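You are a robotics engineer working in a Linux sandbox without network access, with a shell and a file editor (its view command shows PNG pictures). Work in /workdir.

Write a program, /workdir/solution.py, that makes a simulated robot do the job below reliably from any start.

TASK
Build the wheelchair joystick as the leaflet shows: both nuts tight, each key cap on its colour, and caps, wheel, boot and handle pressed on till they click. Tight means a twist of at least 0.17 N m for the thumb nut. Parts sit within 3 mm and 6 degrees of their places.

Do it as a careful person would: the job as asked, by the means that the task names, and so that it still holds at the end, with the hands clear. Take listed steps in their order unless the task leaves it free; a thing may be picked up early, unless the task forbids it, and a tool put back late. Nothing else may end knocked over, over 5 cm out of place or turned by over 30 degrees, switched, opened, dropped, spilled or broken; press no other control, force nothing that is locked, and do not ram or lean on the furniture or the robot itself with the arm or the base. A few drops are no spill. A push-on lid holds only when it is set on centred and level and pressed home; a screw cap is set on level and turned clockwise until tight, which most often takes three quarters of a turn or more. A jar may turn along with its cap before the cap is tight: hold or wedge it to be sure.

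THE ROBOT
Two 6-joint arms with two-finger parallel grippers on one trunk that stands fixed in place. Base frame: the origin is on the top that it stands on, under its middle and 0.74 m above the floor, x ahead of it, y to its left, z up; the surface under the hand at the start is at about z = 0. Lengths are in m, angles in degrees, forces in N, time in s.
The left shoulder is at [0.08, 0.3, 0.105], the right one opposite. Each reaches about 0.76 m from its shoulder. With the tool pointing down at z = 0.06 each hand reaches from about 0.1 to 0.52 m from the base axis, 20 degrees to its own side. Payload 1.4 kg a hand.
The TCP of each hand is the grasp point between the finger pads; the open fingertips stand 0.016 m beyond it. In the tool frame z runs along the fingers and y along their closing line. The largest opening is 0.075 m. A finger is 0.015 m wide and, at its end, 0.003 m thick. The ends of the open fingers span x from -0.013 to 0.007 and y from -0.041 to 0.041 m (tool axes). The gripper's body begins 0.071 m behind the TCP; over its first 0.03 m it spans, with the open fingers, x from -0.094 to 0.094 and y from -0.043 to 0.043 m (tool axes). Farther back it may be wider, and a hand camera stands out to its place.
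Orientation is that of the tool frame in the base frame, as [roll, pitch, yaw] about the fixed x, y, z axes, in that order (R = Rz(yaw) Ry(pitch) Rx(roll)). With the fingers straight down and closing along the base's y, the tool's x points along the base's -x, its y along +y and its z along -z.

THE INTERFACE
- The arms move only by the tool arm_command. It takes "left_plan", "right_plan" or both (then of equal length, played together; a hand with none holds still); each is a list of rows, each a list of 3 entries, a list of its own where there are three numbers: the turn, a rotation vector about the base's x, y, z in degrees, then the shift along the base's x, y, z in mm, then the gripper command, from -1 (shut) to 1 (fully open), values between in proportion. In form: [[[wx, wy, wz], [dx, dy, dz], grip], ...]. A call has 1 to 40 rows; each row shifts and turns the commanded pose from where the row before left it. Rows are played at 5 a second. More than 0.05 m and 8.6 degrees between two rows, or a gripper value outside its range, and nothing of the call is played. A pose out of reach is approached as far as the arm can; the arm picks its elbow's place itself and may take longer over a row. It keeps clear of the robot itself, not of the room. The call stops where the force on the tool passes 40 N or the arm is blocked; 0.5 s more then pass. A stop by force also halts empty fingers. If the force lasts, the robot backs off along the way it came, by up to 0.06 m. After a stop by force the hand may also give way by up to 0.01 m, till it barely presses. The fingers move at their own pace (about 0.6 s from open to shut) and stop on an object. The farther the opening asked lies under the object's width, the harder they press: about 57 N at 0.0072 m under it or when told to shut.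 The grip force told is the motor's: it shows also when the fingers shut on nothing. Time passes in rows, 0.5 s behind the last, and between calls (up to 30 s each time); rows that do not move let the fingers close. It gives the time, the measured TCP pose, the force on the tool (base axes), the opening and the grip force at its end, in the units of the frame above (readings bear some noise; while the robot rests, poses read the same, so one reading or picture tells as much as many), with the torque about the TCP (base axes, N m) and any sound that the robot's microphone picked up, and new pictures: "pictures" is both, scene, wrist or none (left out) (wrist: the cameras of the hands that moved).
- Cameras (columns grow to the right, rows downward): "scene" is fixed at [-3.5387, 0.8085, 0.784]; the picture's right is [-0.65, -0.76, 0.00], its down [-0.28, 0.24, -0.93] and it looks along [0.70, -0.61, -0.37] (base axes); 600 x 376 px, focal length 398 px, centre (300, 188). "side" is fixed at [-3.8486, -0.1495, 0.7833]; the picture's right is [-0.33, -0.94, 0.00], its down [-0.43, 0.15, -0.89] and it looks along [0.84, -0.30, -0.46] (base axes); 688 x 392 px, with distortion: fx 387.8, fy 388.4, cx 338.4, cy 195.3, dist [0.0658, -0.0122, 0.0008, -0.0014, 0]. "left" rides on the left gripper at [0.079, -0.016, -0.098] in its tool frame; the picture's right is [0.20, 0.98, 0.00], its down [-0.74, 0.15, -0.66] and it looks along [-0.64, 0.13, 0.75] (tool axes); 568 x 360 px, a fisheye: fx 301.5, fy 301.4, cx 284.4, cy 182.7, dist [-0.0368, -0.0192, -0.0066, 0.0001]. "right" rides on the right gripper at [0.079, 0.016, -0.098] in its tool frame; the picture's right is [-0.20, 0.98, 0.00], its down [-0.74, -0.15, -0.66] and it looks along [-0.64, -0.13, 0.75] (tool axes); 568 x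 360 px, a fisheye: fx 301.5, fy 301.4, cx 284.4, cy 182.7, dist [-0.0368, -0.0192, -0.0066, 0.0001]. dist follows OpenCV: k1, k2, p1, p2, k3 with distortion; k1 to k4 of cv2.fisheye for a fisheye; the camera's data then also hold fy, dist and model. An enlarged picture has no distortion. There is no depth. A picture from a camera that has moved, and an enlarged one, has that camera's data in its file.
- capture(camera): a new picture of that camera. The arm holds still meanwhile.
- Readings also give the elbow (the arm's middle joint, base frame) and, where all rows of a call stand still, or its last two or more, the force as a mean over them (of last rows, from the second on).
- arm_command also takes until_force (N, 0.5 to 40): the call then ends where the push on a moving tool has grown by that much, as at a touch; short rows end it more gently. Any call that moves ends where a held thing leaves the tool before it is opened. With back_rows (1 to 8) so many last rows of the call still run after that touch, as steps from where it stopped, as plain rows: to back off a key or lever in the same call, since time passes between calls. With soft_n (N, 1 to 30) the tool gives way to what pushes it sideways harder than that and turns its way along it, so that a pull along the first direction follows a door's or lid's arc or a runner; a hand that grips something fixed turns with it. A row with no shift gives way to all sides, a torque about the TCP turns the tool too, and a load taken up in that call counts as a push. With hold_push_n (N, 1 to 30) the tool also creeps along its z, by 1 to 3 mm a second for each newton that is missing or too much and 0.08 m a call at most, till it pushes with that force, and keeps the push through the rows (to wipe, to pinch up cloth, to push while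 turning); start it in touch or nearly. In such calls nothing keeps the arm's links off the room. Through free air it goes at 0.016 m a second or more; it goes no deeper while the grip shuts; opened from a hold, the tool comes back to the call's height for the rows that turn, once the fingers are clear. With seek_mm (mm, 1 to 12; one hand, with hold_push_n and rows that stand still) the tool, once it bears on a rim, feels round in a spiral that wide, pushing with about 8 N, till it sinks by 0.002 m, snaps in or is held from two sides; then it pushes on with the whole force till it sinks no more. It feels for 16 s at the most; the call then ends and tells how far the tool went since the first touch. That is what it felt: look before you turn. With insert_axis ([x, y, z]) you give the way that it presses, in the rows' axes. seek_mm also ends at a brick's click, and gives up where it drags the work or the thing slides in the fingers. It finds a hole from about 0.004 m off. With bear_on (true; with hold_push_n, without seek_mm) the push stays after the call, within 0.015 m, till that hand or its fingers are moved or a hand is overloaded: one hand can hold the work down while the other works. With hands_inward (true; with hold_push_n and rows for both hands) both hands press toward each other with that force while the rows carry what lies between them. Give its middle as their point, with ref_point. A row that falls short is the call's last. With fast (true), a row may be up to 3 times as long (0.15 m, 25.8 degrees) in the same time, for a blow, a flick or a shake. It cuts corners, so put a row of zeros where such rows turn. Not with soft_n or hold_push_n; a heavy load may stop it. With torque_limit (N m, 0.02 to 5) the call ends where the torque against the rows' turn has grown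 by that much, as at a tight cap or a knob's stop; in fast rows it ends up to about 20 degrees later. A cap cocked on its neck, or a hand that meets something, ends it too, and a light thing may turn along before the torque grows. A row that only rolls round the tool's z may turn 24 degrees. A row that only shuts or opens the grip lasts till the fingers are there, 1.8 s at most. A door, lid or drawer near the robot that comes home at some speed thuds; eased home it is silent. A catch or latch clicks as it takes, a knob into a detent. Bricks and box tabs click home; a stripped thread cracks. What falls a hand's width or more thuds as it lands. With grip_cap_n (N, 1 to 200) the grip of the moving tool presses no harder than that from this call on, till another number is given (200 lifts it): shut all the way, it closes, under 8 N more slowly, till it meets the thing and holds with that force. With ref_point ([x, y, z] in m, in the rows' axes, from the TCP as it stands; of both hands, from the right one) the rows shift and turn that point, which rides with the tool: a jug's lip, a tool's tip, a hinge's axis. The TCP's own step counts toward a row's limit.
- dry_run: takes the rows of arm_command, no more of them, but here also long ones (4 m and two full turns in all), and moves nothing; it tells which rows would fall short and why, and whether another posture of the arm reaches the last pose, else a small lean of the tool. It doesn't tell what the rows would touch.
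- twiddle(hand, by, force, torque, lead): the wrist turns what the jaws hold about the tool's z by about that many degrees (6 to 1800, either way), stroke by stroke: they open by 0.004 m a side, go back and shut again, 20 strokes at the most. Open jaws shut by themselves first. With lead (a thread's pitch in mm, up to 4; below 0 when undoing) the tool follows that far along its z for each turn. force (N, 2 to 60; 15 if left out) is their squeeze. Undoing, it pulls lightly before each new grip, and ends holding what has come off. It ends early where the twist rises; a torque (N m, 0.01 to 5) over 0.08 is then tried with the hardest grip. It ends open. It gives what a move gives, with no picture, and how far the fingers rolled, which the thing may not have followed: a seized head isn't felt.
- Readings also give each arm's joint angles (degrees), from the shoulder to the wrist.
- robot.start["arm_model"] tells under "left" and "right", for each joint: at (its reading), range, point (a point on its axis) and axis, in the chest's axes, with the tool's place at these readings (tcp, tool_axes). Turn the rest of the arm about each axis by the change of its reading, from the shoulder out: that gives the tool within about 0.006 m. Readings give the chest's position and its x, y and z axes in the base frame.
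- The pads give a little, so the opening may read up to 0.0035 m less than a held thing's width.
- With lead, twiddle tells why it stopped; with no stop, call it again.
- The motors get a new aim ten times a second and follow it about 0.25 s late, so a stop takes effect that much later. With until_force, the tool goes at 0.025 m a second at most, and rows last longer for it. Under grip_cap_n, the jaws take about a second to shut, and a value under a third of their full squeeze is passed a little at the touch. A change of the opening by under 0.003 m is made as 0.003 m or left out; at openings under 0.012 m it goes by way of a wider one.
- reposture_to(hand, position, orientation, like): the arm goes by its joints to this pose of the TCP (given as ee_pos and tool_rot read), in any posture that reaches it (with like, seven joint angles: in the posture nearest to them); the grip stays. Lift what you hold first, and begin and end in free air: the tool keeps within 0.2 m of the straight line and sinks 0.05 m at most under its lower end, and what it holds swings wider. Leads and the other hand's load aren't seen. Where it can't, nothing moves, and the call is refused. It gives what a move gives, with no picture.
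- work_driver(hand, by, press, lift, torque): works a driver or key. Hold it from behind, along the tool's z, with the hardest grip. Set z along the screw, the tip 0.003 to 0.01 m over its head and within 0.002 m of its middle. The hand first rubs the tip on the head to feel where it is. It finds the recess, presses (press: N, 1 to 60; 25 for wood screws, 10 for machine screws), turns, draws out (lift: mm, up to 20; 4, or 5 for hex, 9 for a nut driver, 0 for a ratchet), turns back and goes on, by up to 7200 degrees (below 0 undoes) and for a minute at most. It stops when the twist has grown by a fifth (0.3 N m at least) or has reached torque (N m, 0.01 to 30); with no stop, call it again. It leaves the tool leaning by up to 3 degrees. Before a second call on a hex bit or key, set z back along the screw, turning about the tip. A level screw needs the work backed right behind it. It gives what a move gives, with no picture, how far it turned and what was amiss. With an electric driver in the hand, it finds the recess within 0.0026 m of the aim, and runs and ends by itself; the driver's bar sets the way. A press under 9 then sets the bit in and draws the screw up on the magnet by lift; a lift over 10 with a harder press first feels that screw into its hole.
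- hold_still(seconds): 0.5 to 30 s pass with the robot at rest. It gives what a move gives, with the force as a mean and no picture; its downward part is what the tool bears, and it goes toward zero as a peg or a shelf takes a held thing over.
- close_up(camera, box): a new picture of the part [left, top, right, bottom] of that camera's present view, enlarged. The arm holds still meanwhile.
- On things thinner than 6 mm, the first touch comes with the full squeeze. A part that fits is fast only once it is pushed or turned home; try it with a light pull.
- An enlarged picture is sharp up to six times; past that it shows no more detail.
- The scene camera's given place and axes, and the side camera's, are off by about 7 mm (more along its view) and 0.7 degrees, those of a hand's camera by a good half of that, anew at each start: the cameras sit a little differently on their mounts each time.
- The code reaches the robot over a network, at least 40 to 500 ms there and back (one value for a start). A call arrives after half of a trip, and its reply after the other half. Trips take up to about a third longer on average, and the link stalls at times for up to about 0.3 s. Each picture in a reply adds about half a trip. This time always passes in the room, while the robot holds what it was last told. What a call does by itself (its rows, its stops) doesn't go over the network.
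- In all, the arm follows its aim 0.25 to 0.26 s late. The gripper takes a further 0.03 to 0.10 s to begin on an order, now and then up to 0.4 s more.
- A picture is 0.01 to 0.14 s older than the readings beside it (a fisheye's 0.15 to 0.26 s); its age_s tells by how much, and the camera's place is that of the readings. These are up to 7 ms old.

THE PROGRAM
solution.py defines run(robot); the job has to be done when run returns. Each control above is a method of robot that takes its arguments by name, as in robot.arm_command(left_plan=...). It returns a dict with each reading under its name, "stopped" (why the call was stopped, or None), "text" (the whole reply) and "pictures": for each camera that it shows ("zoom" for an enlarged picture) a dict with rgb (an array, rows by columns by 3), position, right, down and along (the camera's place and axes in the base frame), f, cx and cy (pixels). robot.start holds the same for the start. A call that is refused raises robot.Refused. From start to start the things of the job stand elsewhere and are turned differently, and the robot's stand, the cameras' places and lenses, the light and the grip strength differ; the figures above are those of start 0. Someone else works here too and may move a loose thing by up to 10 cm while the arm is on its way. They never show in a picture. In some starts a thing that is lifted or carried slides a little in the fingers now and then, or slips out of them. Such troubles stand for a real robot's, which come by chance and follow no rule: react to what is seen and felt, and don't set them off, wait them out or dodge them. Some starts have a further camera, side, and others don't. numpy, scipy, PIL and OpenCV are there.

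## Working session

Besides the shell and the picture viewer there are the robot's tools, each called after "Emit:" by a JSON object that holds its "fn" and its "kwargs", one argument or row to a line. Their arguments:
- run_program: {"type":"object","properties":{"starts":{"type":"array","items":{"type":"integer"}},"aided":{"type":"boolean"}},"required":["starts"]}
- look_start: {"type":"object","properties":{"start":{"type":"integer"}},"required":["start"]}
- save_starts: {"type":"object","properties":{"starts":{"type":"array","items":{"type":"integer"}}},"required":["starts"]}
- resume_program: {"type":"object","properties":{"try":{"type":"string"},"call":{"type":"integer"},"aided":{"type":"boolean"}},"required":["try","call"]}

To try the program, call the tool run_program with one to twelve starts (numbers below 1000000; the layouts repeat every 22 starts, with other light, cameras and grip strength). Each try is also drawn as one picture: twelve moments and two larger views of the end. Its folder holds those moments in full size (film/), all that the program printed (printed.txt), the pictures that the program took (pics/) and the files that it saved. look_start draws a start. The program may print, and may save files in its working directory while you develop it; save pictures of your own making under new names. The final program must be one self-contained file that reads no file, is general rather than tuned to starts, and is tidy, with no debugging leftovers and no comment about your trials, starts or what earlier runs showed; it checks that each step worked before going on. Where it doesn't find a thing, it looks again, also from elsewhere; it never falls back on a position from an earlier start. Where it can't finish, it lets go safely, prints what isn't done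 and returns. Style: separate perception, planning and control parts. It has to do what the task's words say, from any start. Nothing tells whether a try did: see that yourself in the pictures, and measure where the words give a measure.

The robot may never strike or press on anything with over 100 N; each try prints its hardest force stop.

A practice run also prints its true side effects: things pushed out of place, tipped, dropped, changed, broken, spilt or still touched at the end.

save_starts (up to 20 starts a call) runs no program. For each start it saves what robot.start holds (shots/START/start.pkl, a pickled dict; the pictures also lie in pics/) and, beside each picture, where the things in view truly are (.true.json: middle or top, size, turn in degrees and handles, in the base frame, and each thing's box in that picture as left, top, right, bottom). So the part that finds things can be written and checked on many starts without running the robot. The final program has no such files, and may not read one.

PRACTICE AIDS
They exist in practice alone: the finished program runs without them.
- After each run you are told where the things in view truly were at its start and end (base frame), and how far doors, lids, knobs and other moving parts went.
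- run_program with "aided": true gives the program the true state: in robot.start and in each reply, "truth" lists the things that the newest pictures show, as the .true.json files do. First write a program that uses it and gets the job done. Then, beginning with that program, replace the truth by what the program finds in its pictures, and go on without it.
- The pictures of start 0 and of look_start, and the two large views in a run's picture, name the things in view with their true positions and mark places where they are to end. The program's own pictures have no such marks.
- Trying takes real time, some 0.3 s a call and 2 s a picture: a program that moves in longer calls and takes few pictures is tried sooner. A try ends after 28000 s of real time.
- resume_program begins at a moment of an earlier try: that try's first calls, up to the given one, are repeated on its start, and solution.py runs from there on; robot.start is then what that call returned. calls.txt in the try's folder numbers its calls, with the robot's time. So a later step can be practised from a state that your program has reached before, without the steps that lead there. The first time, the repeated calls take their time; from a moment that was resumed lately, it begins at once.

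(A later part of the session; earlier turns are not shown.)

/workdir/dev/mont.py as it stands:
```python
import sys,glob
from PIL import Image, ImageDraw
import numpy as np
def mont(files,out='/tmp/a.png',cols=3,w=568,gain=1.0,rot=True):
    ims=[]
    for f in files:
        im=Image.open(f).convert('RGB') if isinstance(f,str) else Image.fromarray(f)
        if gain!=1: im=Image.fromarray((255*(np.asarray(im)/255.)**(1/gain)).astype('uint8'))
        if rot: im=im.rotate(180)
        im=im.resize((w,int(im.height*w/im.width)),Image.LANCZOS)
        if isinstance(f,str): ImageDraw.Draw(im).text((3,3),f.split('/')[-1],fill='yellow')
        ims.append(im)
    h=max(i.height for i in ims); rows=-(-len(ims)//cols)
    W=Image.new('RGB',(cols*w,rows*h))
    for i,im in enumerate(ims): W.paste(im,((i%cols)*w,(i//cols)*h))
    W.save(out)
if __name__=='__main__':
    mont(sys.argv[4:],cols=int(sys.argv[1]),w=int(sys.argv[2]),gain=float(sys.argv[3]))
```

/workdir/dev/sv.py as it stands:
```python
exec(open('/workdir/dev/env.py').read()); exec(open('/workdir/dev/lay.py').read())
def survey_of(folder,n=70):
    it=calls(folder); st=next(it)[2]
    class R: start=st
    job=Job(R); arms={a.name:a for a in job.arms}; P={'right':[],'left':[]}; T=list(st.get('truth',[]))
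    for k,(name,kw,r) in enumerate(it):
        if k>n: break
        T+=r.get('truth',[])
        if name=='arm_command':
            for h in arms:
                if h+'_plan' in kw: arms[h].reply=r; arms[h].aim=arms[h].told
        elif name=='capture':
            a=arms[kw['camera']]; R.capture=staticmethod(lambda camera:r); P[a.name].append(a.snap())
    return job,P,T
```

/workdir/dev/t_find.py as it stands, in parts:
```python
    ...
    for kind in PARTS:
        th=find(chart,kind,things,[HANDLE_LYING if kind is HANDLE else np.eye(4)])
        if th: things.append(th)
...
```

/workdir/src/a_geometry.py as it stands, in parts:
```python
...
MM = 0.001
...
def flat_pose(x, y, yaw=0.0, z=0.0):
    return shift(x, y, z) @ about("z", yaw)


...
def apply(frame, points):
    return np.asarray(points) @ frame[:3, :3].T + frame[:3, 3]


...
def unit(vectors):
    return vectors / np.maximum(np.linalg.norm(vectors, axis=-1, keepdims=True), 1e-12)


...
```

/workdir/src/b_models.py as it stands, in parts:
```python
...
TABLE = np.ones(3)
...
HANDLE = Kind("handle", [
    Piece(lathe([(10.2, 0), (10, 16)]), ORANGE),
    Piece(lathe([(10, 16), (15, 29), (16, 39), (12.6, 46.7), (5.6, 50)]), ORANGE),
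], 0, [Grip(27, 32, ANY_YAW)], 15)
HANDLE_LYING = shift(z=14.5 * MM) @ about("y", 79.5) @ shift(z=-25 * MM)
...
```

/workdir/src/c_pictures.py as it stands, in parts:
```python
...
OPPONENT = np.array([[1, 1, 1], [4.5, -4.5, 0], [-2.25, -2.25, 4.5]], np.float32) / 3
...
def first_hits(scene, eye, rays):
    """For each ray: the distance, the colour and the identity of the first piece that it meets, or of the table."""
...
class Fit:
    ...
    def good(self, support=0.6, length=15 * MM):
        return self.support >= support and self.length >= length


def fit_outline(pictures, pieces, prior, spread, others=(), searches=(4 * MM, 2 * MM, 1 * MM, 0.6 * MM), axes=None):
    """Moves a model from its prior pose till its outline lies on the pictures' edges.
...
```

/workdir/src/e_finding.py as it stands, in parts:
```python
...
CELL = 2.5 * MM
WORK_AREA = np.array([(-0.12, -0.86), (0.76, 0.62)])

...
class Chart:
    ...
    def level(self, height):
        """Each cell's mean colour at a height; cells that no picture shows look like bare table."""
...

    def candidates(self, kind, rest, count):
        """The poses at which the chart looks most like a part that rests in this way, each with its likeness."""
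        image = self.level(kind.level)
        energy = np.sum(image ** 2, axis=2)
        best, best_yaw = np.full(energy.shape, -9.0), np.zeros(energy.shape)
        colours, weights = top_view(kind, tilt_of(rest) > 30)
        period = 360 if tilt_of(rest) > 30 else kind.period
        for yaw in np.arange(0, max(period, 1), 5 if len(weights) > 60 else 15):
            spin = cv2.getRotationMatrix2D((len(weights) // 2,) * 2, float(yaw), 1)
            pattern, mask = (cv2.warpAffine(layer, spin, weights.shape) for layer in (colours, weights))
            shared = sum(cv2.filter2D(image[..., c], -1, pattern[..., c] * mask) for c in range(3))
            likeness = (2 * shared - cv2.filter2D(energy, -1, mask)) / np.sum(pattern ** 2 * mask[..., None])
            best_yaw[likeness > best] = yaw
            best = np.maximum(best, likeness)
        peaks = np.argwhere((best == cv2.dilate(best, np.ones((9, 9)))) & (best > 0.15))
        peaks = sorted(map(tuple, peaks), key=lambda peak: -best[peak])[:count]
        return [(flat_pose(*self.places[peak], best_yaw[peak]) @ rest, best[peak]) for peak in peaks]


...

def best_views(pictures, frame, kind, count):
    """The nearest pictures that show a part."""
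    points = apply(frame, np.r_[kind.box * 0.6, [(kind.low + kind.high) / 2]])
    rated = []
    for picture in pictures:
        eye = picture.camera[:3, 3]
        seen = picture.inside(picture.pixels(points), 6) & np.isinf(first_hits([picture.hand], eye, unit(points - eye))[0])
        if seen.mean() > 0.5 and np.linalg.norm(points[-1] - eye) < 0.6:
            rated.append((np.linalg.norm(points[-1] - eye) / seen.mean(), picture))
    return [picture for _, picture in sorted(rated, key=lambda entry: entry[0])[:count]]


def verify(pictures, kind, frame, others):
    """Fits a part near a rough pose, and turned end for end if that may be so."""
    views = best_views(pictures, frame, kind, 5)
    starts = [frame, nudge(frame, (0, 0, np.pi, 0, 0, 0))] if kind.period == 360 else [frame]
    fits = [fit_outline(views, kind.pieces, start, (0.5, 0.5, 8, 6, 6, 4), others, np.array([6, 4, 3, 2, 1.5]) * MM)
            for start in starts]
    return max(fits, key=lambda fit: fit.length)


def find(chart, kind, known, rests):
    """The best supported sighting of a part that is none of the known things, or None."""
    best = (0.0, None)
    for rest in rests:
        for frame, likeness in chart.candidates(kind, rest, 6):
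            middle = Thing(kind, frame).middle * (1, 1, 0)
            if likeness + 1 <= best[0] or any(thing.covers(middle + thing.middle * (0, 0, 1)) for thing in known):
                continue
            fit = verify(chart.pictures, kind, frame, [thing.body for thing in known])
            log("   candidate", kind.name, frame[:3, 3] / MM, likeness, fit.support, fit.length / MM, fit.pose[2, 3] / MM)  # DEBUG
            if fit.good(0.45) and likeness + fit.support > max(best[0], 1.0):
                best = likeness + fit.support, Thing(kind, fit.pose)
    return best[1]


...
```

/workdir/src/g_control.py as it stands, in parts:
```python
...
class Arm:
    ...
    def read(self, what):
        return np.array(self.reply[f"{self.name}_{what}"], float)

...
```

View /tmp/chart_4.png

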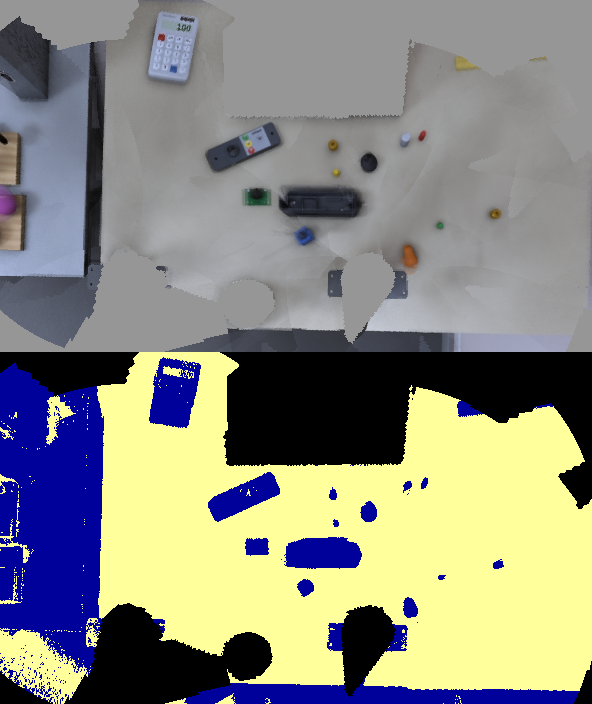

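```bash
cd /workdir; python3 - <<'E'
p='/workdir/src/e_finding.py'; s=open(p).read()
i=s.index('    def candidates('); j=s.index('def best_views')
s=s[:i]+'''    def candidates(self, kind, lying, count):
        """The poses at which the chart looks most like a part, each with its likeness."""
        stride = 2 if kind.high[0] > 0.06 else 1
        image = cv2.blur(self.level(kind.level), (stride, stride))[::stride, ::stride]
        layers = cv2.split(image)
        energy = sum(layer ** 2 for layer in layers)
        best, best_yaw = np.full(energy.shape, -9.0), np.zeros(energy.shape)
        colours, weights = top_view(kind, lying, stride * CELL)
        for yaw in np.arange(0, 360 if lying else max(kind.period, 1), 15 / stride):
            spin = cv2.getRotationMatrix2D((len(weights) // 2,) * 2, float(yaw), 1)
            pattern, mask = (cv2.warpAffine(layer, spin, weights.shape) for layer in (colours, weights))
            shared = sum(cv2.filter2D(layer, -1, pattern[..., c] * mask) for c, layer in enumerate(layers))
            likeness = (2 * shared - cv2.filter2D(energy, -1, mask)) / np.sum(pattern ** 2 * mask[..., None])
            best_yaw[likeness > best] = yaw
            best = np.maximum(best, likeness)
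        peaks = np.argwhere((best == cv2.dilate(best, np.ones((9, 9)))) & (best > 0.15))
        peaks = sorted(map(tuple, peaks), key=lambda peak: -best[peak])[:count]
        rest = HANDLE_LYING if lying else np.eye(4)
        return [(flat_pose(*self.places[::stride, ::stride][peak], best_yaw[peak]) @ rest, best[peak]) for peak in peaks]


@functools.lru_cache(maxsize=None)
def top_view(kind, lying, cell):
    """A part's colours from above as they differ from the table's, and weights for it and for a ring round it."""
    frame = HANDLE_LYING if lying else np.eye(4)
    half = int(np.linalg.norm(apply(frame, kind.corners)[:, :2], axis=1).max() / cell) + 5
    side = (np.arange(4 * (2 * half + 1)) - 1.5 - 4 * half) * cell / 4
    places = np.stack(np.meshgrid(side, side, [0], indexing="ij"), axis=-1).reshape(-1, 3)
    pieces = [piece for piece in kind.pieces if lying or piece.points[:, 2].min() < kind.level + 8 * MM]
    eye = np.array([0, 0, 5.0])
    depth, colours, _ = first_hits([(pieces, frame)], eye, unit(places - eye))
    layers = np.c_[(colours - TABLE) @ OPPONENT.T, np.isfinite(depth)].astype(np.float32)
    layers = cv2.resize(layers.reshape(len(side), len(side), 4), (2 * half + 1,) * 2, interpolation=cv2.INTER_AREA)
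    inside = layers[..., 3]
    outer, inner = (cv2.dilate(inside, cv2.getStructuringElement(cv2.MORPH_ELLIPSE, (k, k))) for k in (9, 3))
    return cv2.GaussianBlur(layers[..., :3], (0, 0), 0.8), inside + (outer - inner) * inside.sum() / (outer - inner).sum()


'''+s[j:]
s=s.replace('''def find(chart, kind, known, rests):''','''def find(chart, kind, known, ways=(False,)):''').replace('''    for rest in rests:
        for frame, likeness in chart.candidates(kind, rest, 6):''','''    for lying in ways:
        for frame, likeness in chart.candidates(kind, lying, 6):''')
s=s.replace("if likeness + 1 <= best[0] or","if likeness + 0.8 <= best[0] or")
open(p,'w').write(s)
p='/workdir/dev/t_find.py'; s=open(p).read()
s=s.replace("[HANDLE_LYING if kind is HANDLE else np.eye(4)]","[kind is HANDLE]")
open(p,'w').write(s)
E
(V=1 python3 dev/t_find.py runs/009_start4 runs/009_start5 runs/009_start6 runs/009_start7 runs/009_start8 > /tmp/o1 2>&1 & V=1 python3 dev/t_find.py runs/009_start9 runs/008_start? > /tmp/o2 2>&1; wait); cat /tmp/o1 /tmp/o2 | grep -E "^runs|rigid|MISS|BAD|Error|no truth" | cut -c1-260;  cat /tmp/o1 /tmp/o2 | grep -E "candidate" | awk '{print}' | wc -l
```

```text
runs/009_start4 times 11 34 13 anchors 11 84 err mrad [0.62 1.15] foot [array([ 0.  , -0.71,  0.06,  0.1 ,  1.26, -3.29]), array([-0.2 , -0.72, -0.06, -0.1 , -1.26, -0.9 ])]
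  rigid [-0.02 -0.04 -1.32 -8.24  2.37 -0.06] res [0.84 0.87 0.95]
runs/009_start5 times 15 34 10 anchors 13 79 err mrad [0.7  1.58] foot [array([ 0.24, -1.  , -0.06,  0.02, -1.37, -2.43]), array([ 0.34, -1.18,  0.06, -0.02,  1.37, -2.11])]
  rigid [-0.09  0.01 -1.14 -5.6  -3.34 -0.28] res [0.61 0.48 0.68]
    MISSING case
runs/009_start6 times 9 30 6 anchors 8 47 err mrad [0.4  0.97] foot [array([-0.04, -1.07,  0.02,  0.05,  0.56, -2.44]), array([ 0.07, -1.5 , -0.03, -0.05, -0.56, -2.64])]
  rigid [ 0.05  0.04 -0.06 -6.6   3.97  0.12] res [0.56 0.34 0.47]
    MISSING speed wheel
runs/009_start7 times 6 28 5 anchors 12 54 err mrad [0.64 1.68] foot [array([-0.62, -1.66, -0.  , -0.  ,  0.  , -6.81]), array([0., 0., 0., 0., 0., 0.])]
  rigid [ 0.04 -0.06  0.98  2.16  8.44 -0.24] res [0.57 0.34 0.67]
runs/009_start8 times 8 32 10 anchors 9 48 err mrad [0.6 1.4] foot [array([ 0.03, -1.08, -0.07, -0.21, -1.39, -1.56]), array([ 0.26, -0.47,  0.07,  0.21,  1.39, -3.44])]
  rigid [-0.26 -0.28  1.93 -4.99 -2.25 -3.21] res [0.58 0.94 1.21]
    MISSING case
    MISSING stick unit
runs/009_start9 times 7 34 8 anchors 9 52 err mrad [0.58 1.21] foot [array([ 0.04, -1.03, -0.  , -0.  ,  0.  , -2.55]), array([0., 0., 0., 0., 0., 0.])]
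  rigid [-0.06  0.01 -0.48 -3.45 -0.98 -0.17] res [0.61 0.68 0.26]
    MISSING case
runs/008_start0 times 14 35 9 anchors 9 65 err mrad [0.46 0.9 ] foot [array([-0.04, -0.95, -0.04,  0.09, -0.78, -3.46]), array([ 0.13, -1.34,  0.04, -0.09,  0.78, -2.76])]
    thumb nut      [ 0.38 -0.02] [-250.56 -318.32   -0.1 ] yaw 0.5 BAD
  rigid [ 0.03  0.01 -1.14 -8.48  0.98  0.31] res [0.45 0.9  0.68]
runs/008_start1 times 12 32 9 anchors 12 94 err mrad [0.54 1.23] foot [array([ 0.01, -1.45, -0.01,  0.02, -0.22, -3.75]), array([ 0.13, -1.05,  0.  , -0.02,  0.22, -2.68])]
    rubber boot no truth [  91.39 -159.25    0.35]
    yellow cap     [0.35 0.04] [-144.43  -56.18    0.05] yaw -0.2 BAD
  rigid [ 0.06 -0.17 -1.03 -7.82 -1.42 -0.91] res [0.56 0.36 0.48]
runs/008_start2 times 9 30 8 anchors 12 80 err mrad [0.59 1.72] foot [array([-0.13, -0.73, -0.05,  0.11, -1.19, -5.93]), array([-0.19, -0.79,  0.05, -0.11,  1.19, -5.56])]
  rigid [ -0.03  -0.19  -1.59 -13.93   3.83  -1.19] res [1.35 0.69 0.79]
runs/008_start3 times 11 30 8 anchors 11 87 err mrad [0.41 1.01] foot [array([-0.18, -0.63, -0.02, -0.08, -0.38, -1.88]), array([-0.02, -1.08,  0.02,  0.08,  0.38, -3.57])]
    handle no truth [ 124.83 -484.37   11.38]
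    green cap      [ 0.26 -0.26] [ -99.03 -123.27    0.26] yaw 0.5 BAD
  rigid [-0.07 -0.15  0.91 -4.91 -0.09 -0.92] res [0.54 0.44 0.67]
193
```

```bash
cd /workdir; cat /tmp/o1 /tmp/o2 | grep -E "^runs|MISS|candidate (case|speed|stick)" | cut -c1-100 | head -90; python3 dev/mont.py 3 592 1 /tmp/chart_6.png /tmp/chart_7.png /tmp/chart_9.png
```

```text
   candidate case [ 250. -185.    0.] 0.774 0.848 2558.413 -3.283
   candidate stick unit [ 167.5 -142.5    0. ] 0.639 0.730 893.096 1.173
   candidate speed wheel [ 412.5 -395.     0. ] 0.664 0.615 206.038 -4.677
   candidate speed wheel [ -90.  -797.5    0. ] 0.573 0.000 0.000 0.000
runs/009_start4 times 11 34 13 anchors 11 84 err mrad [0.62 1.15] foot [array([ 0.  , -0.71,  0.06, 
   candidate case [ 270. -140.    0.] 0.686 0.815 2419.013 -3.654
   candidate stick unit [ 40. -80.   0.] 0.535 0.635 842.495 3.386
   candidate stick unit [ 42.5 522.5   0. ] 0.432 0.069 36.227 -2.684
   candidate stick unit [ 90.  592.5   0. ] 0.420 0.037 30.723 -0.359
   candidate stick unit [160.  612.5   0. ] 0.409 0.000 0.000 0.000
   candidate speed wheel [ 232.5 -347.5    0. ] 0.719 0.745 232.274 1.180
runs/009_start5 times 15 34 10 anchors 13 79 err mrad [0.7  1.58] foot [array([ 0.24, -1.  , -0.06, 
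   candidate case [105. 510.   0.] 0.625 0.052 52.102 0.480
   candidate case [285. 510.   0.] 0.584 0.210 730.198 15.570
   candidate case [ 125. -615.    0.] 0.578 0.157 533.543 11.137
   candidate case [550. 315.   0.] 0.545 0.028 74.034 2.842
   candidate case [ 295. -200.    0.] 0.539 0.209 695.361 -5.888
    MISSING case
   candidate stick unit [337.5 -45.    0. ] 0.649 0.613 840.159 -4.527
   candidate speed wheel [ 365. -365.    0.] 0.618 0.464 169.176 -3.962
   candidate speed wheel [ 390.  -837.5    0. ] 0.561 0.000 0.000 0.000
   candidate speed wheel [  37.5 -837.5    0. ] 0.522 0.000 0.000 0.000
   candidate speed wheel [ 525. -805.    0.] 0.514 0.000 0.000 0.000
   candidate speed wheel [ 582.5 -772.5    0. ] 0.510 0.000 0.000 0.000
   candidate speed wheel [  20. -835.    0.] 0.506 0.000 0.000 0.000
runs/009_start6 times 9 30 6 anchors 8 47 err mrad [0.4  0.97] foot [array([-0.04, -1.07,  0.02,  0.
   candidate case [ 270. -175.    0.] 0.628 0.725 2111.056 -3.983
   candidate stick unit [ 335.  -122.5    0. ] 0.552 0.645 850.616 -2.808
   candidate speed wheel [ 352.5 -342.5    0. ] 0.647 0.436 147.017 -3.695
   candidate speed wheel [ 410.  -812.5    0. ] 0.602 0.000 0.000 0.000
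   candidate speed wheel [ 425.  -762.5    0. ] 0.531 0.000 0.000 0.000
   candidate speed wheel [ 517.5 -785.     0. ] 0.531 0.000 0.000 0.000
   candidate speed wheel [  55.  -827.5    0. ] 0.525 0.000 0.000 0.000
   candidate speed wheel [ 380. -845.    0.] 0.511 0.000 0.000 0.000
    MISSING speed wheel
runs/009_start7 times 6 28 5 anchors 12 54 err mrad [0.64 1.68] foot [array([-0.62, -1.66, -0.  , -0
   candidate case [195. -85.   0.] 0.717 0.543 1463.514 -3.029
   candidate case [545. 400.   0.] 0.648 0.064 108.503 -3.646
   candidate case [-105.   75.    0.] 0.634 0.019 34.726 2.692
   candidate case [485. 400.   0.] 0.591 0.134 314.999 -2.653
   candidate case [-35. 415.   0.] 0.575 0.000 0.000 0.000
   candidate stick unit [ 382.5 -307.5    0. ] 0.679 0.619 857.477 -1.348
   candidate stick unit [555.  217.5   0. ] 0.525 0.096 131.956 -4.214
   candidate speed wheel [ 110. -570.    0.] 0.578 0.575 205.471 0.733
   candidate speed wheel [ -47.5 -837.5    0. ] 0.573 0.000 0.000 0.000
   candidate speed wheel [ -45.  -797.5    0. ] 0.528 0.000 0.000 1.134
   candidate speed wheel [ -50.  -637.5    0. ] 0.500 0.132 46.423 3.368
   candidate speed wheel [ -45.  -727.5    0. ] 0.499 0.150 43.634 0.762
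   candidate speed wheel [ -50. -610.    0.] 0.493 0.239 79.838 3.591
runs/009_start8 times 8 32 10 anchors 9 48 err mrad [0.6 1.4] foot [array([ 0.03, -1.08, -0.07, -0.2
   candidate case [ 360. -205.    0.] 0.551 0.202 647.563 -1.928
   candidate case [ -75. -335.    0.] 0.524 0.176 186.349 0.136
   candidate case [ 315. -130.    0.] 0.520 0.067 236.121 4.475
   candidate case [ 120. -535.    0.] 0.502 0.227 560.102 -3.225
   candidate case [  90. -500.    0.] 0.495 0.367 1028.575 -1.905
    MISSING case
   candidate stick unit [110.   17.5   0. ] 0.653 0.260 360.922 2.255
   candidate stick unit [  77.5 -382.5    0. ] 0.354 0.065 30.415 2.008
   candidate stick unit [  45. -220.    0.] 0.352 0.143 58.141 -9.901
   candidate stick unit [  75. -220.    0.] 0.333 0.193 69.562 0.368
   candidate stick unit [ 402.5 -375.     0. ] 0.321 0.049 65.677 6.173
    MISSING stick unit
   candidate speed wheel [ 417.5 -380.     0. ] 0.567 0.632 199.867 -1.949
   candidate speed wheel [ 392.5 -777.5    0. ] 0.558 0.000 0.000 0.000
   candidate speed wheel [   0.  -842.5    0. ] 0.543 0.000 0.000 0.000
   candidate speed wheel [ 412.5 -837.5    0. ] 0.538 0.000 0.000 0.000
   candidate speed wheel [ 550. -790.    0.] 0.524 0.000 0.000 0.000
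   candidate speed wheel [ 357.5 -742.5    0. ] 0.513 0.129 36.524 1.674
runs/009_start9 times 7 34 8 anchors 9 52 err mrad [0.58 1.21] foot [array([ 0.04, -1.03, -0.  , -0.
   candidate case [570. 235.   0.] 0.677 0.014 29.901 0.142
   candidate case [140. 530.   0.] 0.611 0.225 543.001 -2.705
   candidate case [295. 500.   0.] 0.609 0.028 97.930 5.482
   candidate case [ -75. -340.    0.] 0.554 0.181 205.768 -3.420
    MISSING case
   candidate stick unit [315.    2.5   0. ] 0.682 0.592 772.091 -0.893
   candidate speed wheel [332.5 -62.5   0. ] 0.672 0.649 218.633 -2.774
   candidate speed wheel [ 537.5 -795.     0. ] 0.617 0.000 0.000 0.000
   candidate speed wheel [ 380.  -782.5    0. ] 0.550 0.000 0.000 0.000
   candidate speed wheel [ -15. -830.    0.] 0.524 0.000 0.000 0.000
runs/008_start0 times 14 35 9 anchors 9 65 err mrad [0.46 0.9 ] foot [array([-0.04, -0.95, -0.04,  0
   candidate case [ 255. -135.    0.] 0.707 0.737 2204.443 -3.851
   candidate stick unit [317.5 -42.5   0. ] 0.674 0.632 796.501 -2.589
   candidate speed wheel [ 400.  -117.5    0. ] 0.625 0.491 173.537 -5.340
   candidate speed wheel [ 625.  -707.5    0. ] 0.564 0.000 0.000 0.000
   candidate speed wheel [ 397.5 -842.5    0. ] 0.497 0.000 0.000 0.000
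   candidate speed wheel [ -40.  -677.5    0. ] 0.453 0.160 39.549 2.668
   candidate speed wheel [  12.5 -677.5    0. ] 0.442 0.203 56.598 3.037
   candidate speed wheel [  25.  -677.5    0. ] 0.441 0.222 61.720 1.755
runs/008_start1 times 12 32 9 anchors 12 94 err mrad [0.54 1.23] foot [array([ 0.01, -1.45, -0.01,  
   candidate case [ 180. -195.    0.] 0.699 0.620 1583.792 1.753
```

View /tmp/a.png

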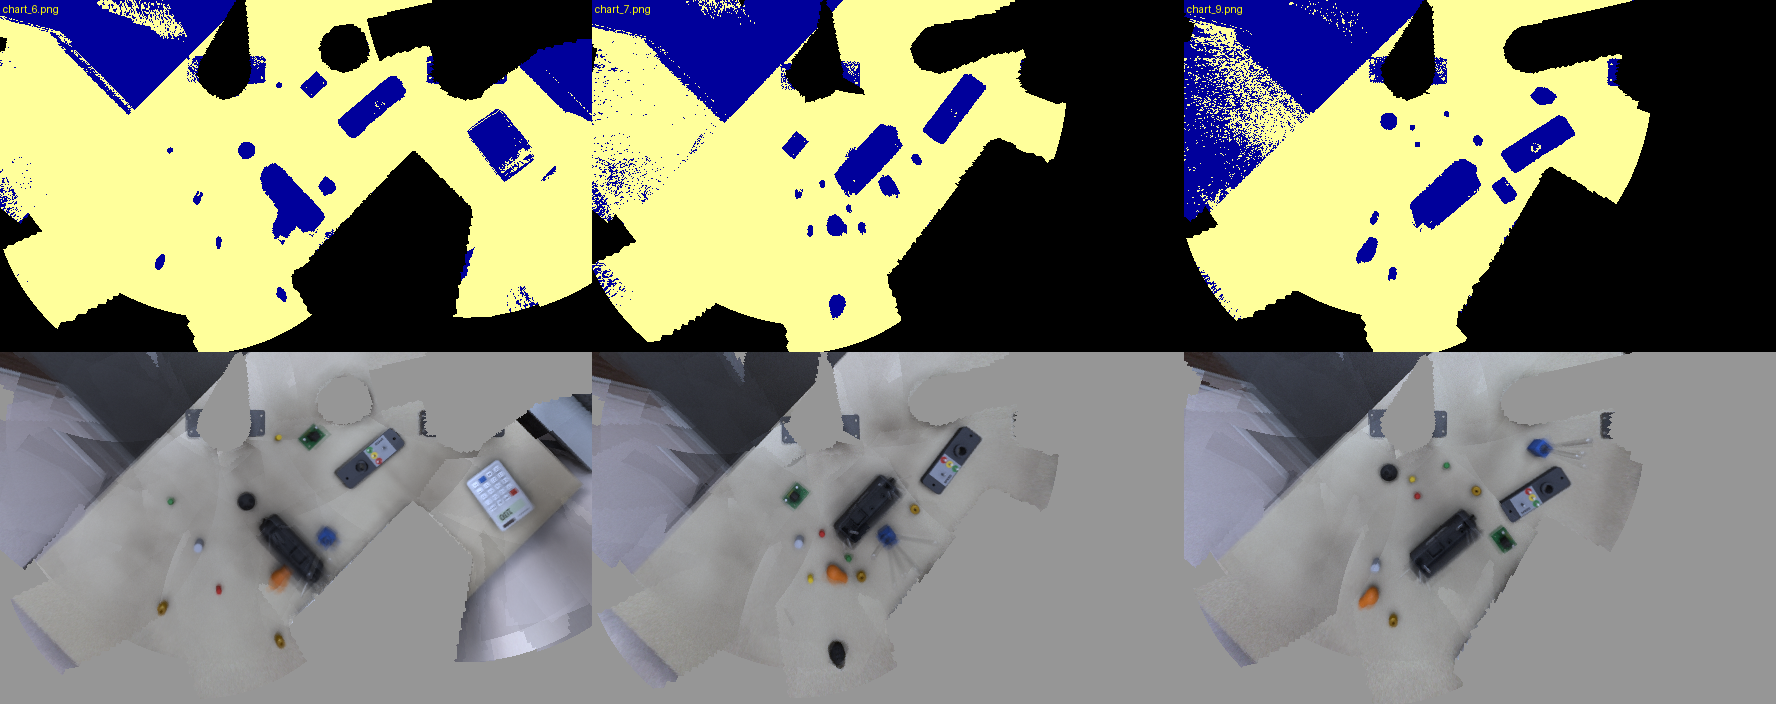

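```bash
cd /workdir; python3 - <<'E'
p='/workdir/src/e_finding.py'; s=open(p).read()
s=s.replace('''            shared = sum(cv2.filter2D(layer, -1, pattern[..., c] * mask) for c, layer in enumerate(layers))
            likeness = (2 * shared - cv2.filter2D(energy, -1, mask)) / np.sum(pattern ** 2 * mask[..., None])
''','''            mask /= mask.sum()
            pattern -= np.tensordot(mask, pattern, 2)
            shared = sum(cv2.filter2D(layer, -1, pattern[..., c] * mask) for c, layer in enumerate(layers))
            variance = cv2.filter2D(energy, -1, mask) - sum(cv2.filter2D(layer, -1, mask) ** 2 for layer in layers)
            likeness = (2 * shared - variance) / np.sum(pattern ** 2 * mask[..., None])
''')
s=s.replace('''.max() / cell) + 5''','''.max() / cell) + 8''')
s=s.replace('''    outer, inner = (cv2.dilate(inside, cv2.getStructuringElement(cv2.MORPH_ELLIPSE, (k, k))) for k in (9, 3))
''','''    gap = 1 + int(kind.level / (7 * MM))
    outer, inner = (cv2.dilate(inside, cv2.getStructuringElement(cv2.MORPH_ELLIPSE, (2 * k + 1,) * 2))
                    for k in (gap + 3, gap))
''')
s=s.replace('''    fits = [fit_outline(views, kind.pieces, start, (0.5, 0.5, 8, 6, 6, 4), others, np.array([6, 4, 3, 2, 1.5]) * MM)
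            for start in starts]''','''    searches = np.array([16, 12, 9, 6, 4, 3, 2, 1.5][0 if kind.high[2] > 0.03 else 3:]) * MM
    fits = [fit_outline(views, kind.pieces, start, (0.5, 0.5, 8, 8, 8, 3), others, searches) for start in starts]''')
s=s.replace("fit.good(0.45) and likeness + fit.support > max(best[0], 1.0)","fit.good(0.35) and likeness + fit.support > max(best[0], 0.9)")
s=s.replace("if likeness + 0.8 <= best[0] or","if likeness + 0.9 <= best[0] or")
s=s.replace("WORK_AREA = np.array([(-0.12, -0.86), (0.76, 0.62)])","WORK_AREA = np.array([(-0.06, -0.86), (0.74, 0.6)])")
open(p,'w').write(s)
E
(V=1 python3 dev/t_find.py runs/009_start4 runs/009_start5 runs/009_start6 runs/009_start7 runs/009_start8 > /tmp/o1 2>&1 & V=1 python3 dev/t_find.py runs/009_start9 runs/008_start? > /tmp/o2 2>&1; wait); cat /tmp/o1 /tmp/o2 | grep -E "^runs|rigid|MISS|Error" | cut -c1-100;  cat /tmp/o1 /tmp/o2 | grep -E "candidate" | sed 's/\[.*\]//' | awk '{k=$2" "(NF>6?$3:""); a[k]=a[k]" "sprintf("%.2f/%.2f",$(NF-3),$(NF-2))} END{for(k in a) print k, a[k]}'
```

```text
runs/009_start4 times 12 51 11 anchors 11 85 err mrad [0.62 1.16] foot [array([ 0.  , -0.72,  0.06, 
  rigid [ 0.01  0.04 -1.29 -8.26  2.4   0.42] res [0.78 0.86 0.71]
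runs/009_start5 times 11 46 10 anchors 13 83 err mrad [0.78 1.82] foot [array([ 0.18, -1.03, -0.06, 
  rigid [-0.13  0.03 -1.14 -5.47 -3.25 -0.36] res [0.47 0.43 0.68]
runs/009_start6 times 9 48 10 anchors 11 72 err mrad [0.59 1.47] foot [array([-0.05, -1.09,  0.02,  
  rigid [ 0.01  0.02 -0.14 -6.26  4.07  0.04] res [0.6  0.34 0.62]
runs/009_start7 times 8 49 7 anchors 11 50 err mrad [0.63 1.56] foot [array([-0.61, -1.7 , -0.  , -0
  rigid [ 0.14 -0.77  0.59  2.59 10.09 -3.39] res [3.56 0.67 1.28]
runs/009_start8 times 10 46 9 anchors 8 45 err mrad [0.58 1.06] foot [array([ 0.04, -1.1 , -0.08, -0
  rigid [-0.28 -0.31  1.95 -5.27 -2.36 -3.34] res [0.61 1.05 1.19]
runs/009_start9 times 7 46 7 anchors 11 64 err mrad [0.61 1.34] foot [array([ 0.06, -1.11, -0.  , -0
  rigid [ 0.05  0.09 -0.51 -2.77 -1.05  0.64] res [0.57 0.64 0.71]
runs/008_start0 times 11 49 9 anchors 11 77 err mrad [0.46 0.98] foot [array([-0.03, -1.  , -0.05,  
  rigid [ 0.03 -0.02 -1.14 -8.39  0.81  0.11] res [0.42 0.8  0.8 ]
runs/008_start1 times 10 49 12 anchors 12 94 err mrad [0.57 1.36] foot [array([ 0.03, -1.43, -0.01, 
  rigid [ 0.07 -0.16 -1.04 -7.78 -1.43 -0.87] res [0.58 0.37 0.51]
runs/008_start2 times 11 53 10 anchors 12 82 err mrad [0.61 1.87] foot [array([-0.16, -0.81, -0.05, 
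  rigid [ -0.01  -0.24  -1.57 -13.7    3.57  -1.29] res [1.07 0.54 0.81]
runs/008_start3 times 11 47 10 anchors 11 87 err mrad [0.43 0.99] foot [array([-0.18, -0.63, -0.02, 
  rigid [-0.07 -0.16  0.9  -4.9  -0.07 -0.96] res [0.56 0.42 0.68]
red cap  0.84/0.90 0.92/0.99 0.88/0.75 0.91/0.69 0.91/0.98 0.91/1.00 0.83/1.00 0.90/0.94 0.88/0.59 0.81/0.39 0.90/1.00
stick unit  0.62/0.73 0.59/0.69 0.60/0.62 0.60/0.64 0.66/0.62 0.62/0.54 0.26/0.09 0.69/0.57 0.65/0.69 0.71/0.71 0.60/0.67
cover   0.82/0.92 0.76/0.85 0.86/0.89 0.78/0.93 0.86/0.87 0.76/0.92 0.82/0.90 0.86/0.81 0.79/0.89 0.85/0.90
yellow cap  0.93/0.99 0.85/0.88 0.93/0.98 0.88/0.54 0.89/0.84 0.95/0.98 0.91/0.91 0.84/1.00 0.93/0.72 0.92/1.00
speed wheel  0.45/0.69 0.32/0.00 0.74/0.74 0.53/0.52 0.29/0.00 0.21/0.00 0.20/0.22 0.20/0.00 0.19/0.00 0.56/0.45 0.29/0.00 0.28/0.00 0.23/0.00 0.21/0.00 0.18/0.00 0.56/0.55 0.37/0.00 0.35/0.13 0.24/0.00 0.22/0.00 0.51/0.83 0.71/0.66 0.50/0.48 0.29/0.00 0.27/0.00 0.25/0.00 0.23/0.00 0.23/0.00 0.71/0.59 0.62/0.62 0.44/0.16 0.43/0.09 0.42/0.13 0.38/0.17 0.36/0.13
thumb nut  0.90/0.64 0.89/0.99 0.90/0.64 0.81/0.90 0.76/0.95 0.80/0.81 0.78/0.67 0.80/0.78 0.78/0.67 0.91/0.94 0.83/0.99 0.93/0.93 0.92/0.90 0.89/0.98 0.83/0.94 0.89/1.00 0.53/0.11 0.50/0.15 0.40/0.24 0.38/0.93 0.92/0.99 0.84/0.99 0.91/0.82 0.91/0.66 0.91/0.66 0.69/0.24 0.92/0.97 0.82/1.00
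case   0.91/0.74 0.89/0.81 0.72/0.72 0.85/0.66 0.86/0.65 0.85/0.79 0.88/0.77 0.87/0.74 0.88/0.63 0.86/0.74
handle   0.92/0.94 0.91/0.97 0.75/0.96 0.89/0.74 0.92/0.86 0.90/0.90 0.83/0.85 0.86/0.97 0.87/0.77 0.94/0.94
green cap  0.91/0.90 0.87/0.95 0.87/0.80 0.77/0.87 0.76/0.88 0.86/1.00 0.84/1.00 0.82/0.97 0.88/1.00 0.88/0.93
rubber boot  0.92/0.90 0.92/0.79 0.87/0.78 0.61/0.58 0.52/0.23 0.43/0.28 0.90/0.81 0.93/0.73 0.87/0.95 0.93/0.82 0.89/0.67 0.86/0.92
circuit board  0.85/0.85 0.82/0.89 0.85/0.85 0.84/0.71 0.82/0.67 0.59/0.15 0.81/0.88 0.86/0.90 0.81/0.84 0.80/0.74 0.83/0.87
```

```bash
cd /workdir; cat /tmp/o1 /tmp/o2 | grep -E "^    (case|cover|circuit|handle)" | awk '{printf "%s %s | ", $1, $(NF)} END{print ""}'; grep -A14 "^runs/009_start7" /tmp/o1 | cut -c1-100; python3 -m cProfile -s tottime dev/t_find.py runs/009_start7 | grep -A14 tottime | cut -c1-150
```

```text
cover -1.7 | case -1.8 | circuit -1.3 | handle -0.2 | cover -1.5 | case -1.2 | circuit -1.1 | handle 0.2 | cover 0.1 | case -0.2 | circuit 0.2 | handle 0.1 | cover 0.5 | case 0.9 | circuit 1.1 | handle 0.1 | cover 1.8 | case 1.5 | circuit 1.7 | handle -0.5 | cover -0.4 | case 0.4 | circuit -0.3 | handle -0.1 | cover -1.3 | case -0.5 | circuit -1.1 | handle -0.5 | cover -1.3 | case -0.8 | circuit -1.5 | handle 0.5 | cover -2.0 | case -1.4 | circuit -1.1 | handle -0.5 | cover 0.7 | case 1.1 | circuit 1.1 | handle 11.37] | 
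runs/009_start7 times 8 49 7 anchors 11 50 err mrad [0.63 1.56] foot [array([-0.61, -1.7 , -0.  , -0
    cover          [0.15 0.03] [ 2.51 10.48  0.34] yaw 0.5 
    case           [ 0.26 -0.19] [ 6.26 13.4  -1.68] yaw 0.9 
    circuit board  [ 0.23 -0.37] [ 9.05 12.27  0.02] yaw 1.1 
    stick unit     [ 0.33 -0.14] [ 4.74 13.26  1.14] yaw 0.3 
    handle         [ 0.42 -0.27] [ 6.48 15.4  -0.11] yaw 0.1 
    rubber boot    [ 0.63 -0.27] [-5.72 15.59  6.64] yaw -0.1 
    thumb nut      [ 0.27 -0.07] [ 3.93 12.34 -0.71] yaw -0.0 
    thumb nut      [ 0.43 -0.2 ] [ 5.96 15.5   0.12] yaw -0.3 
    speed wheel    [ 0.35 -0.36] [ 6.52 14.16  1.32] yaw -0.5 
    green cap      [ 0.39 -0.23] [ 6.09 14.59  0.3 ] yaw 0.2 
    yellow cap     [ 0.44 -0.33] [ 6.94 15.42  0.64] yaw -0.0 
    red cap        [ 0.33 -0.3 ] [ 7.27 13.47  0.36] yaw -0.1 
  rigid [ 0.14 -0.77  0.59  2.59 10.09 -3.39] res [3.56 0.67 1.28]
fingers [ 3.2   2.84 -8.78] 0.750
   ncalls  tottime  percall  cumtime  percall filename:lineno(function)
     1099   35.289    0.032   35.289    0.032 {filter2D}
       17    2.607    0.153    2.607    0.153 {method 'detectAndCompute' of 'cv2.Feature2D' objects}
    82871    2.068    0.000    3.553    0.000 a_geometry.py:131(hit)
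       98    1.505    0.015    1.505    0.015 {findEssentialMat}
    76658    1.487    0.000    1.487    0.000 {method 'reduce' of 'numpy.ufunc' objects}
    12542    0.967    0.000    1.995    0.000 c_pictures.py:34(pixels)
       90    0.958    0.011    3.132    0.035 e_finding.py:50(samples)
     2987    0.826    0.000    4.965    0.002 c_pictures.py:74(first_hits)
    51502    0.616    0.000    0.631    0.000 a_geometry.py:63(apply)
    11501    0.574    0.000    0.574    0.000 {Rodrigues}
    21318    0.508    0.000    0.660    0.000 _polynomial_impl.py:711(polyval)
    14112    0.417    0.000    1.339    0.000 numeric.py:1556(cross)
    13465    0.414    0.000    0.595    0.000 _index_tricks_impl.py:344(__getitem__)
      343    0.394    0.001    0.394    0.001 {method 'partition' of 'numpy.ndarray' objects}
```

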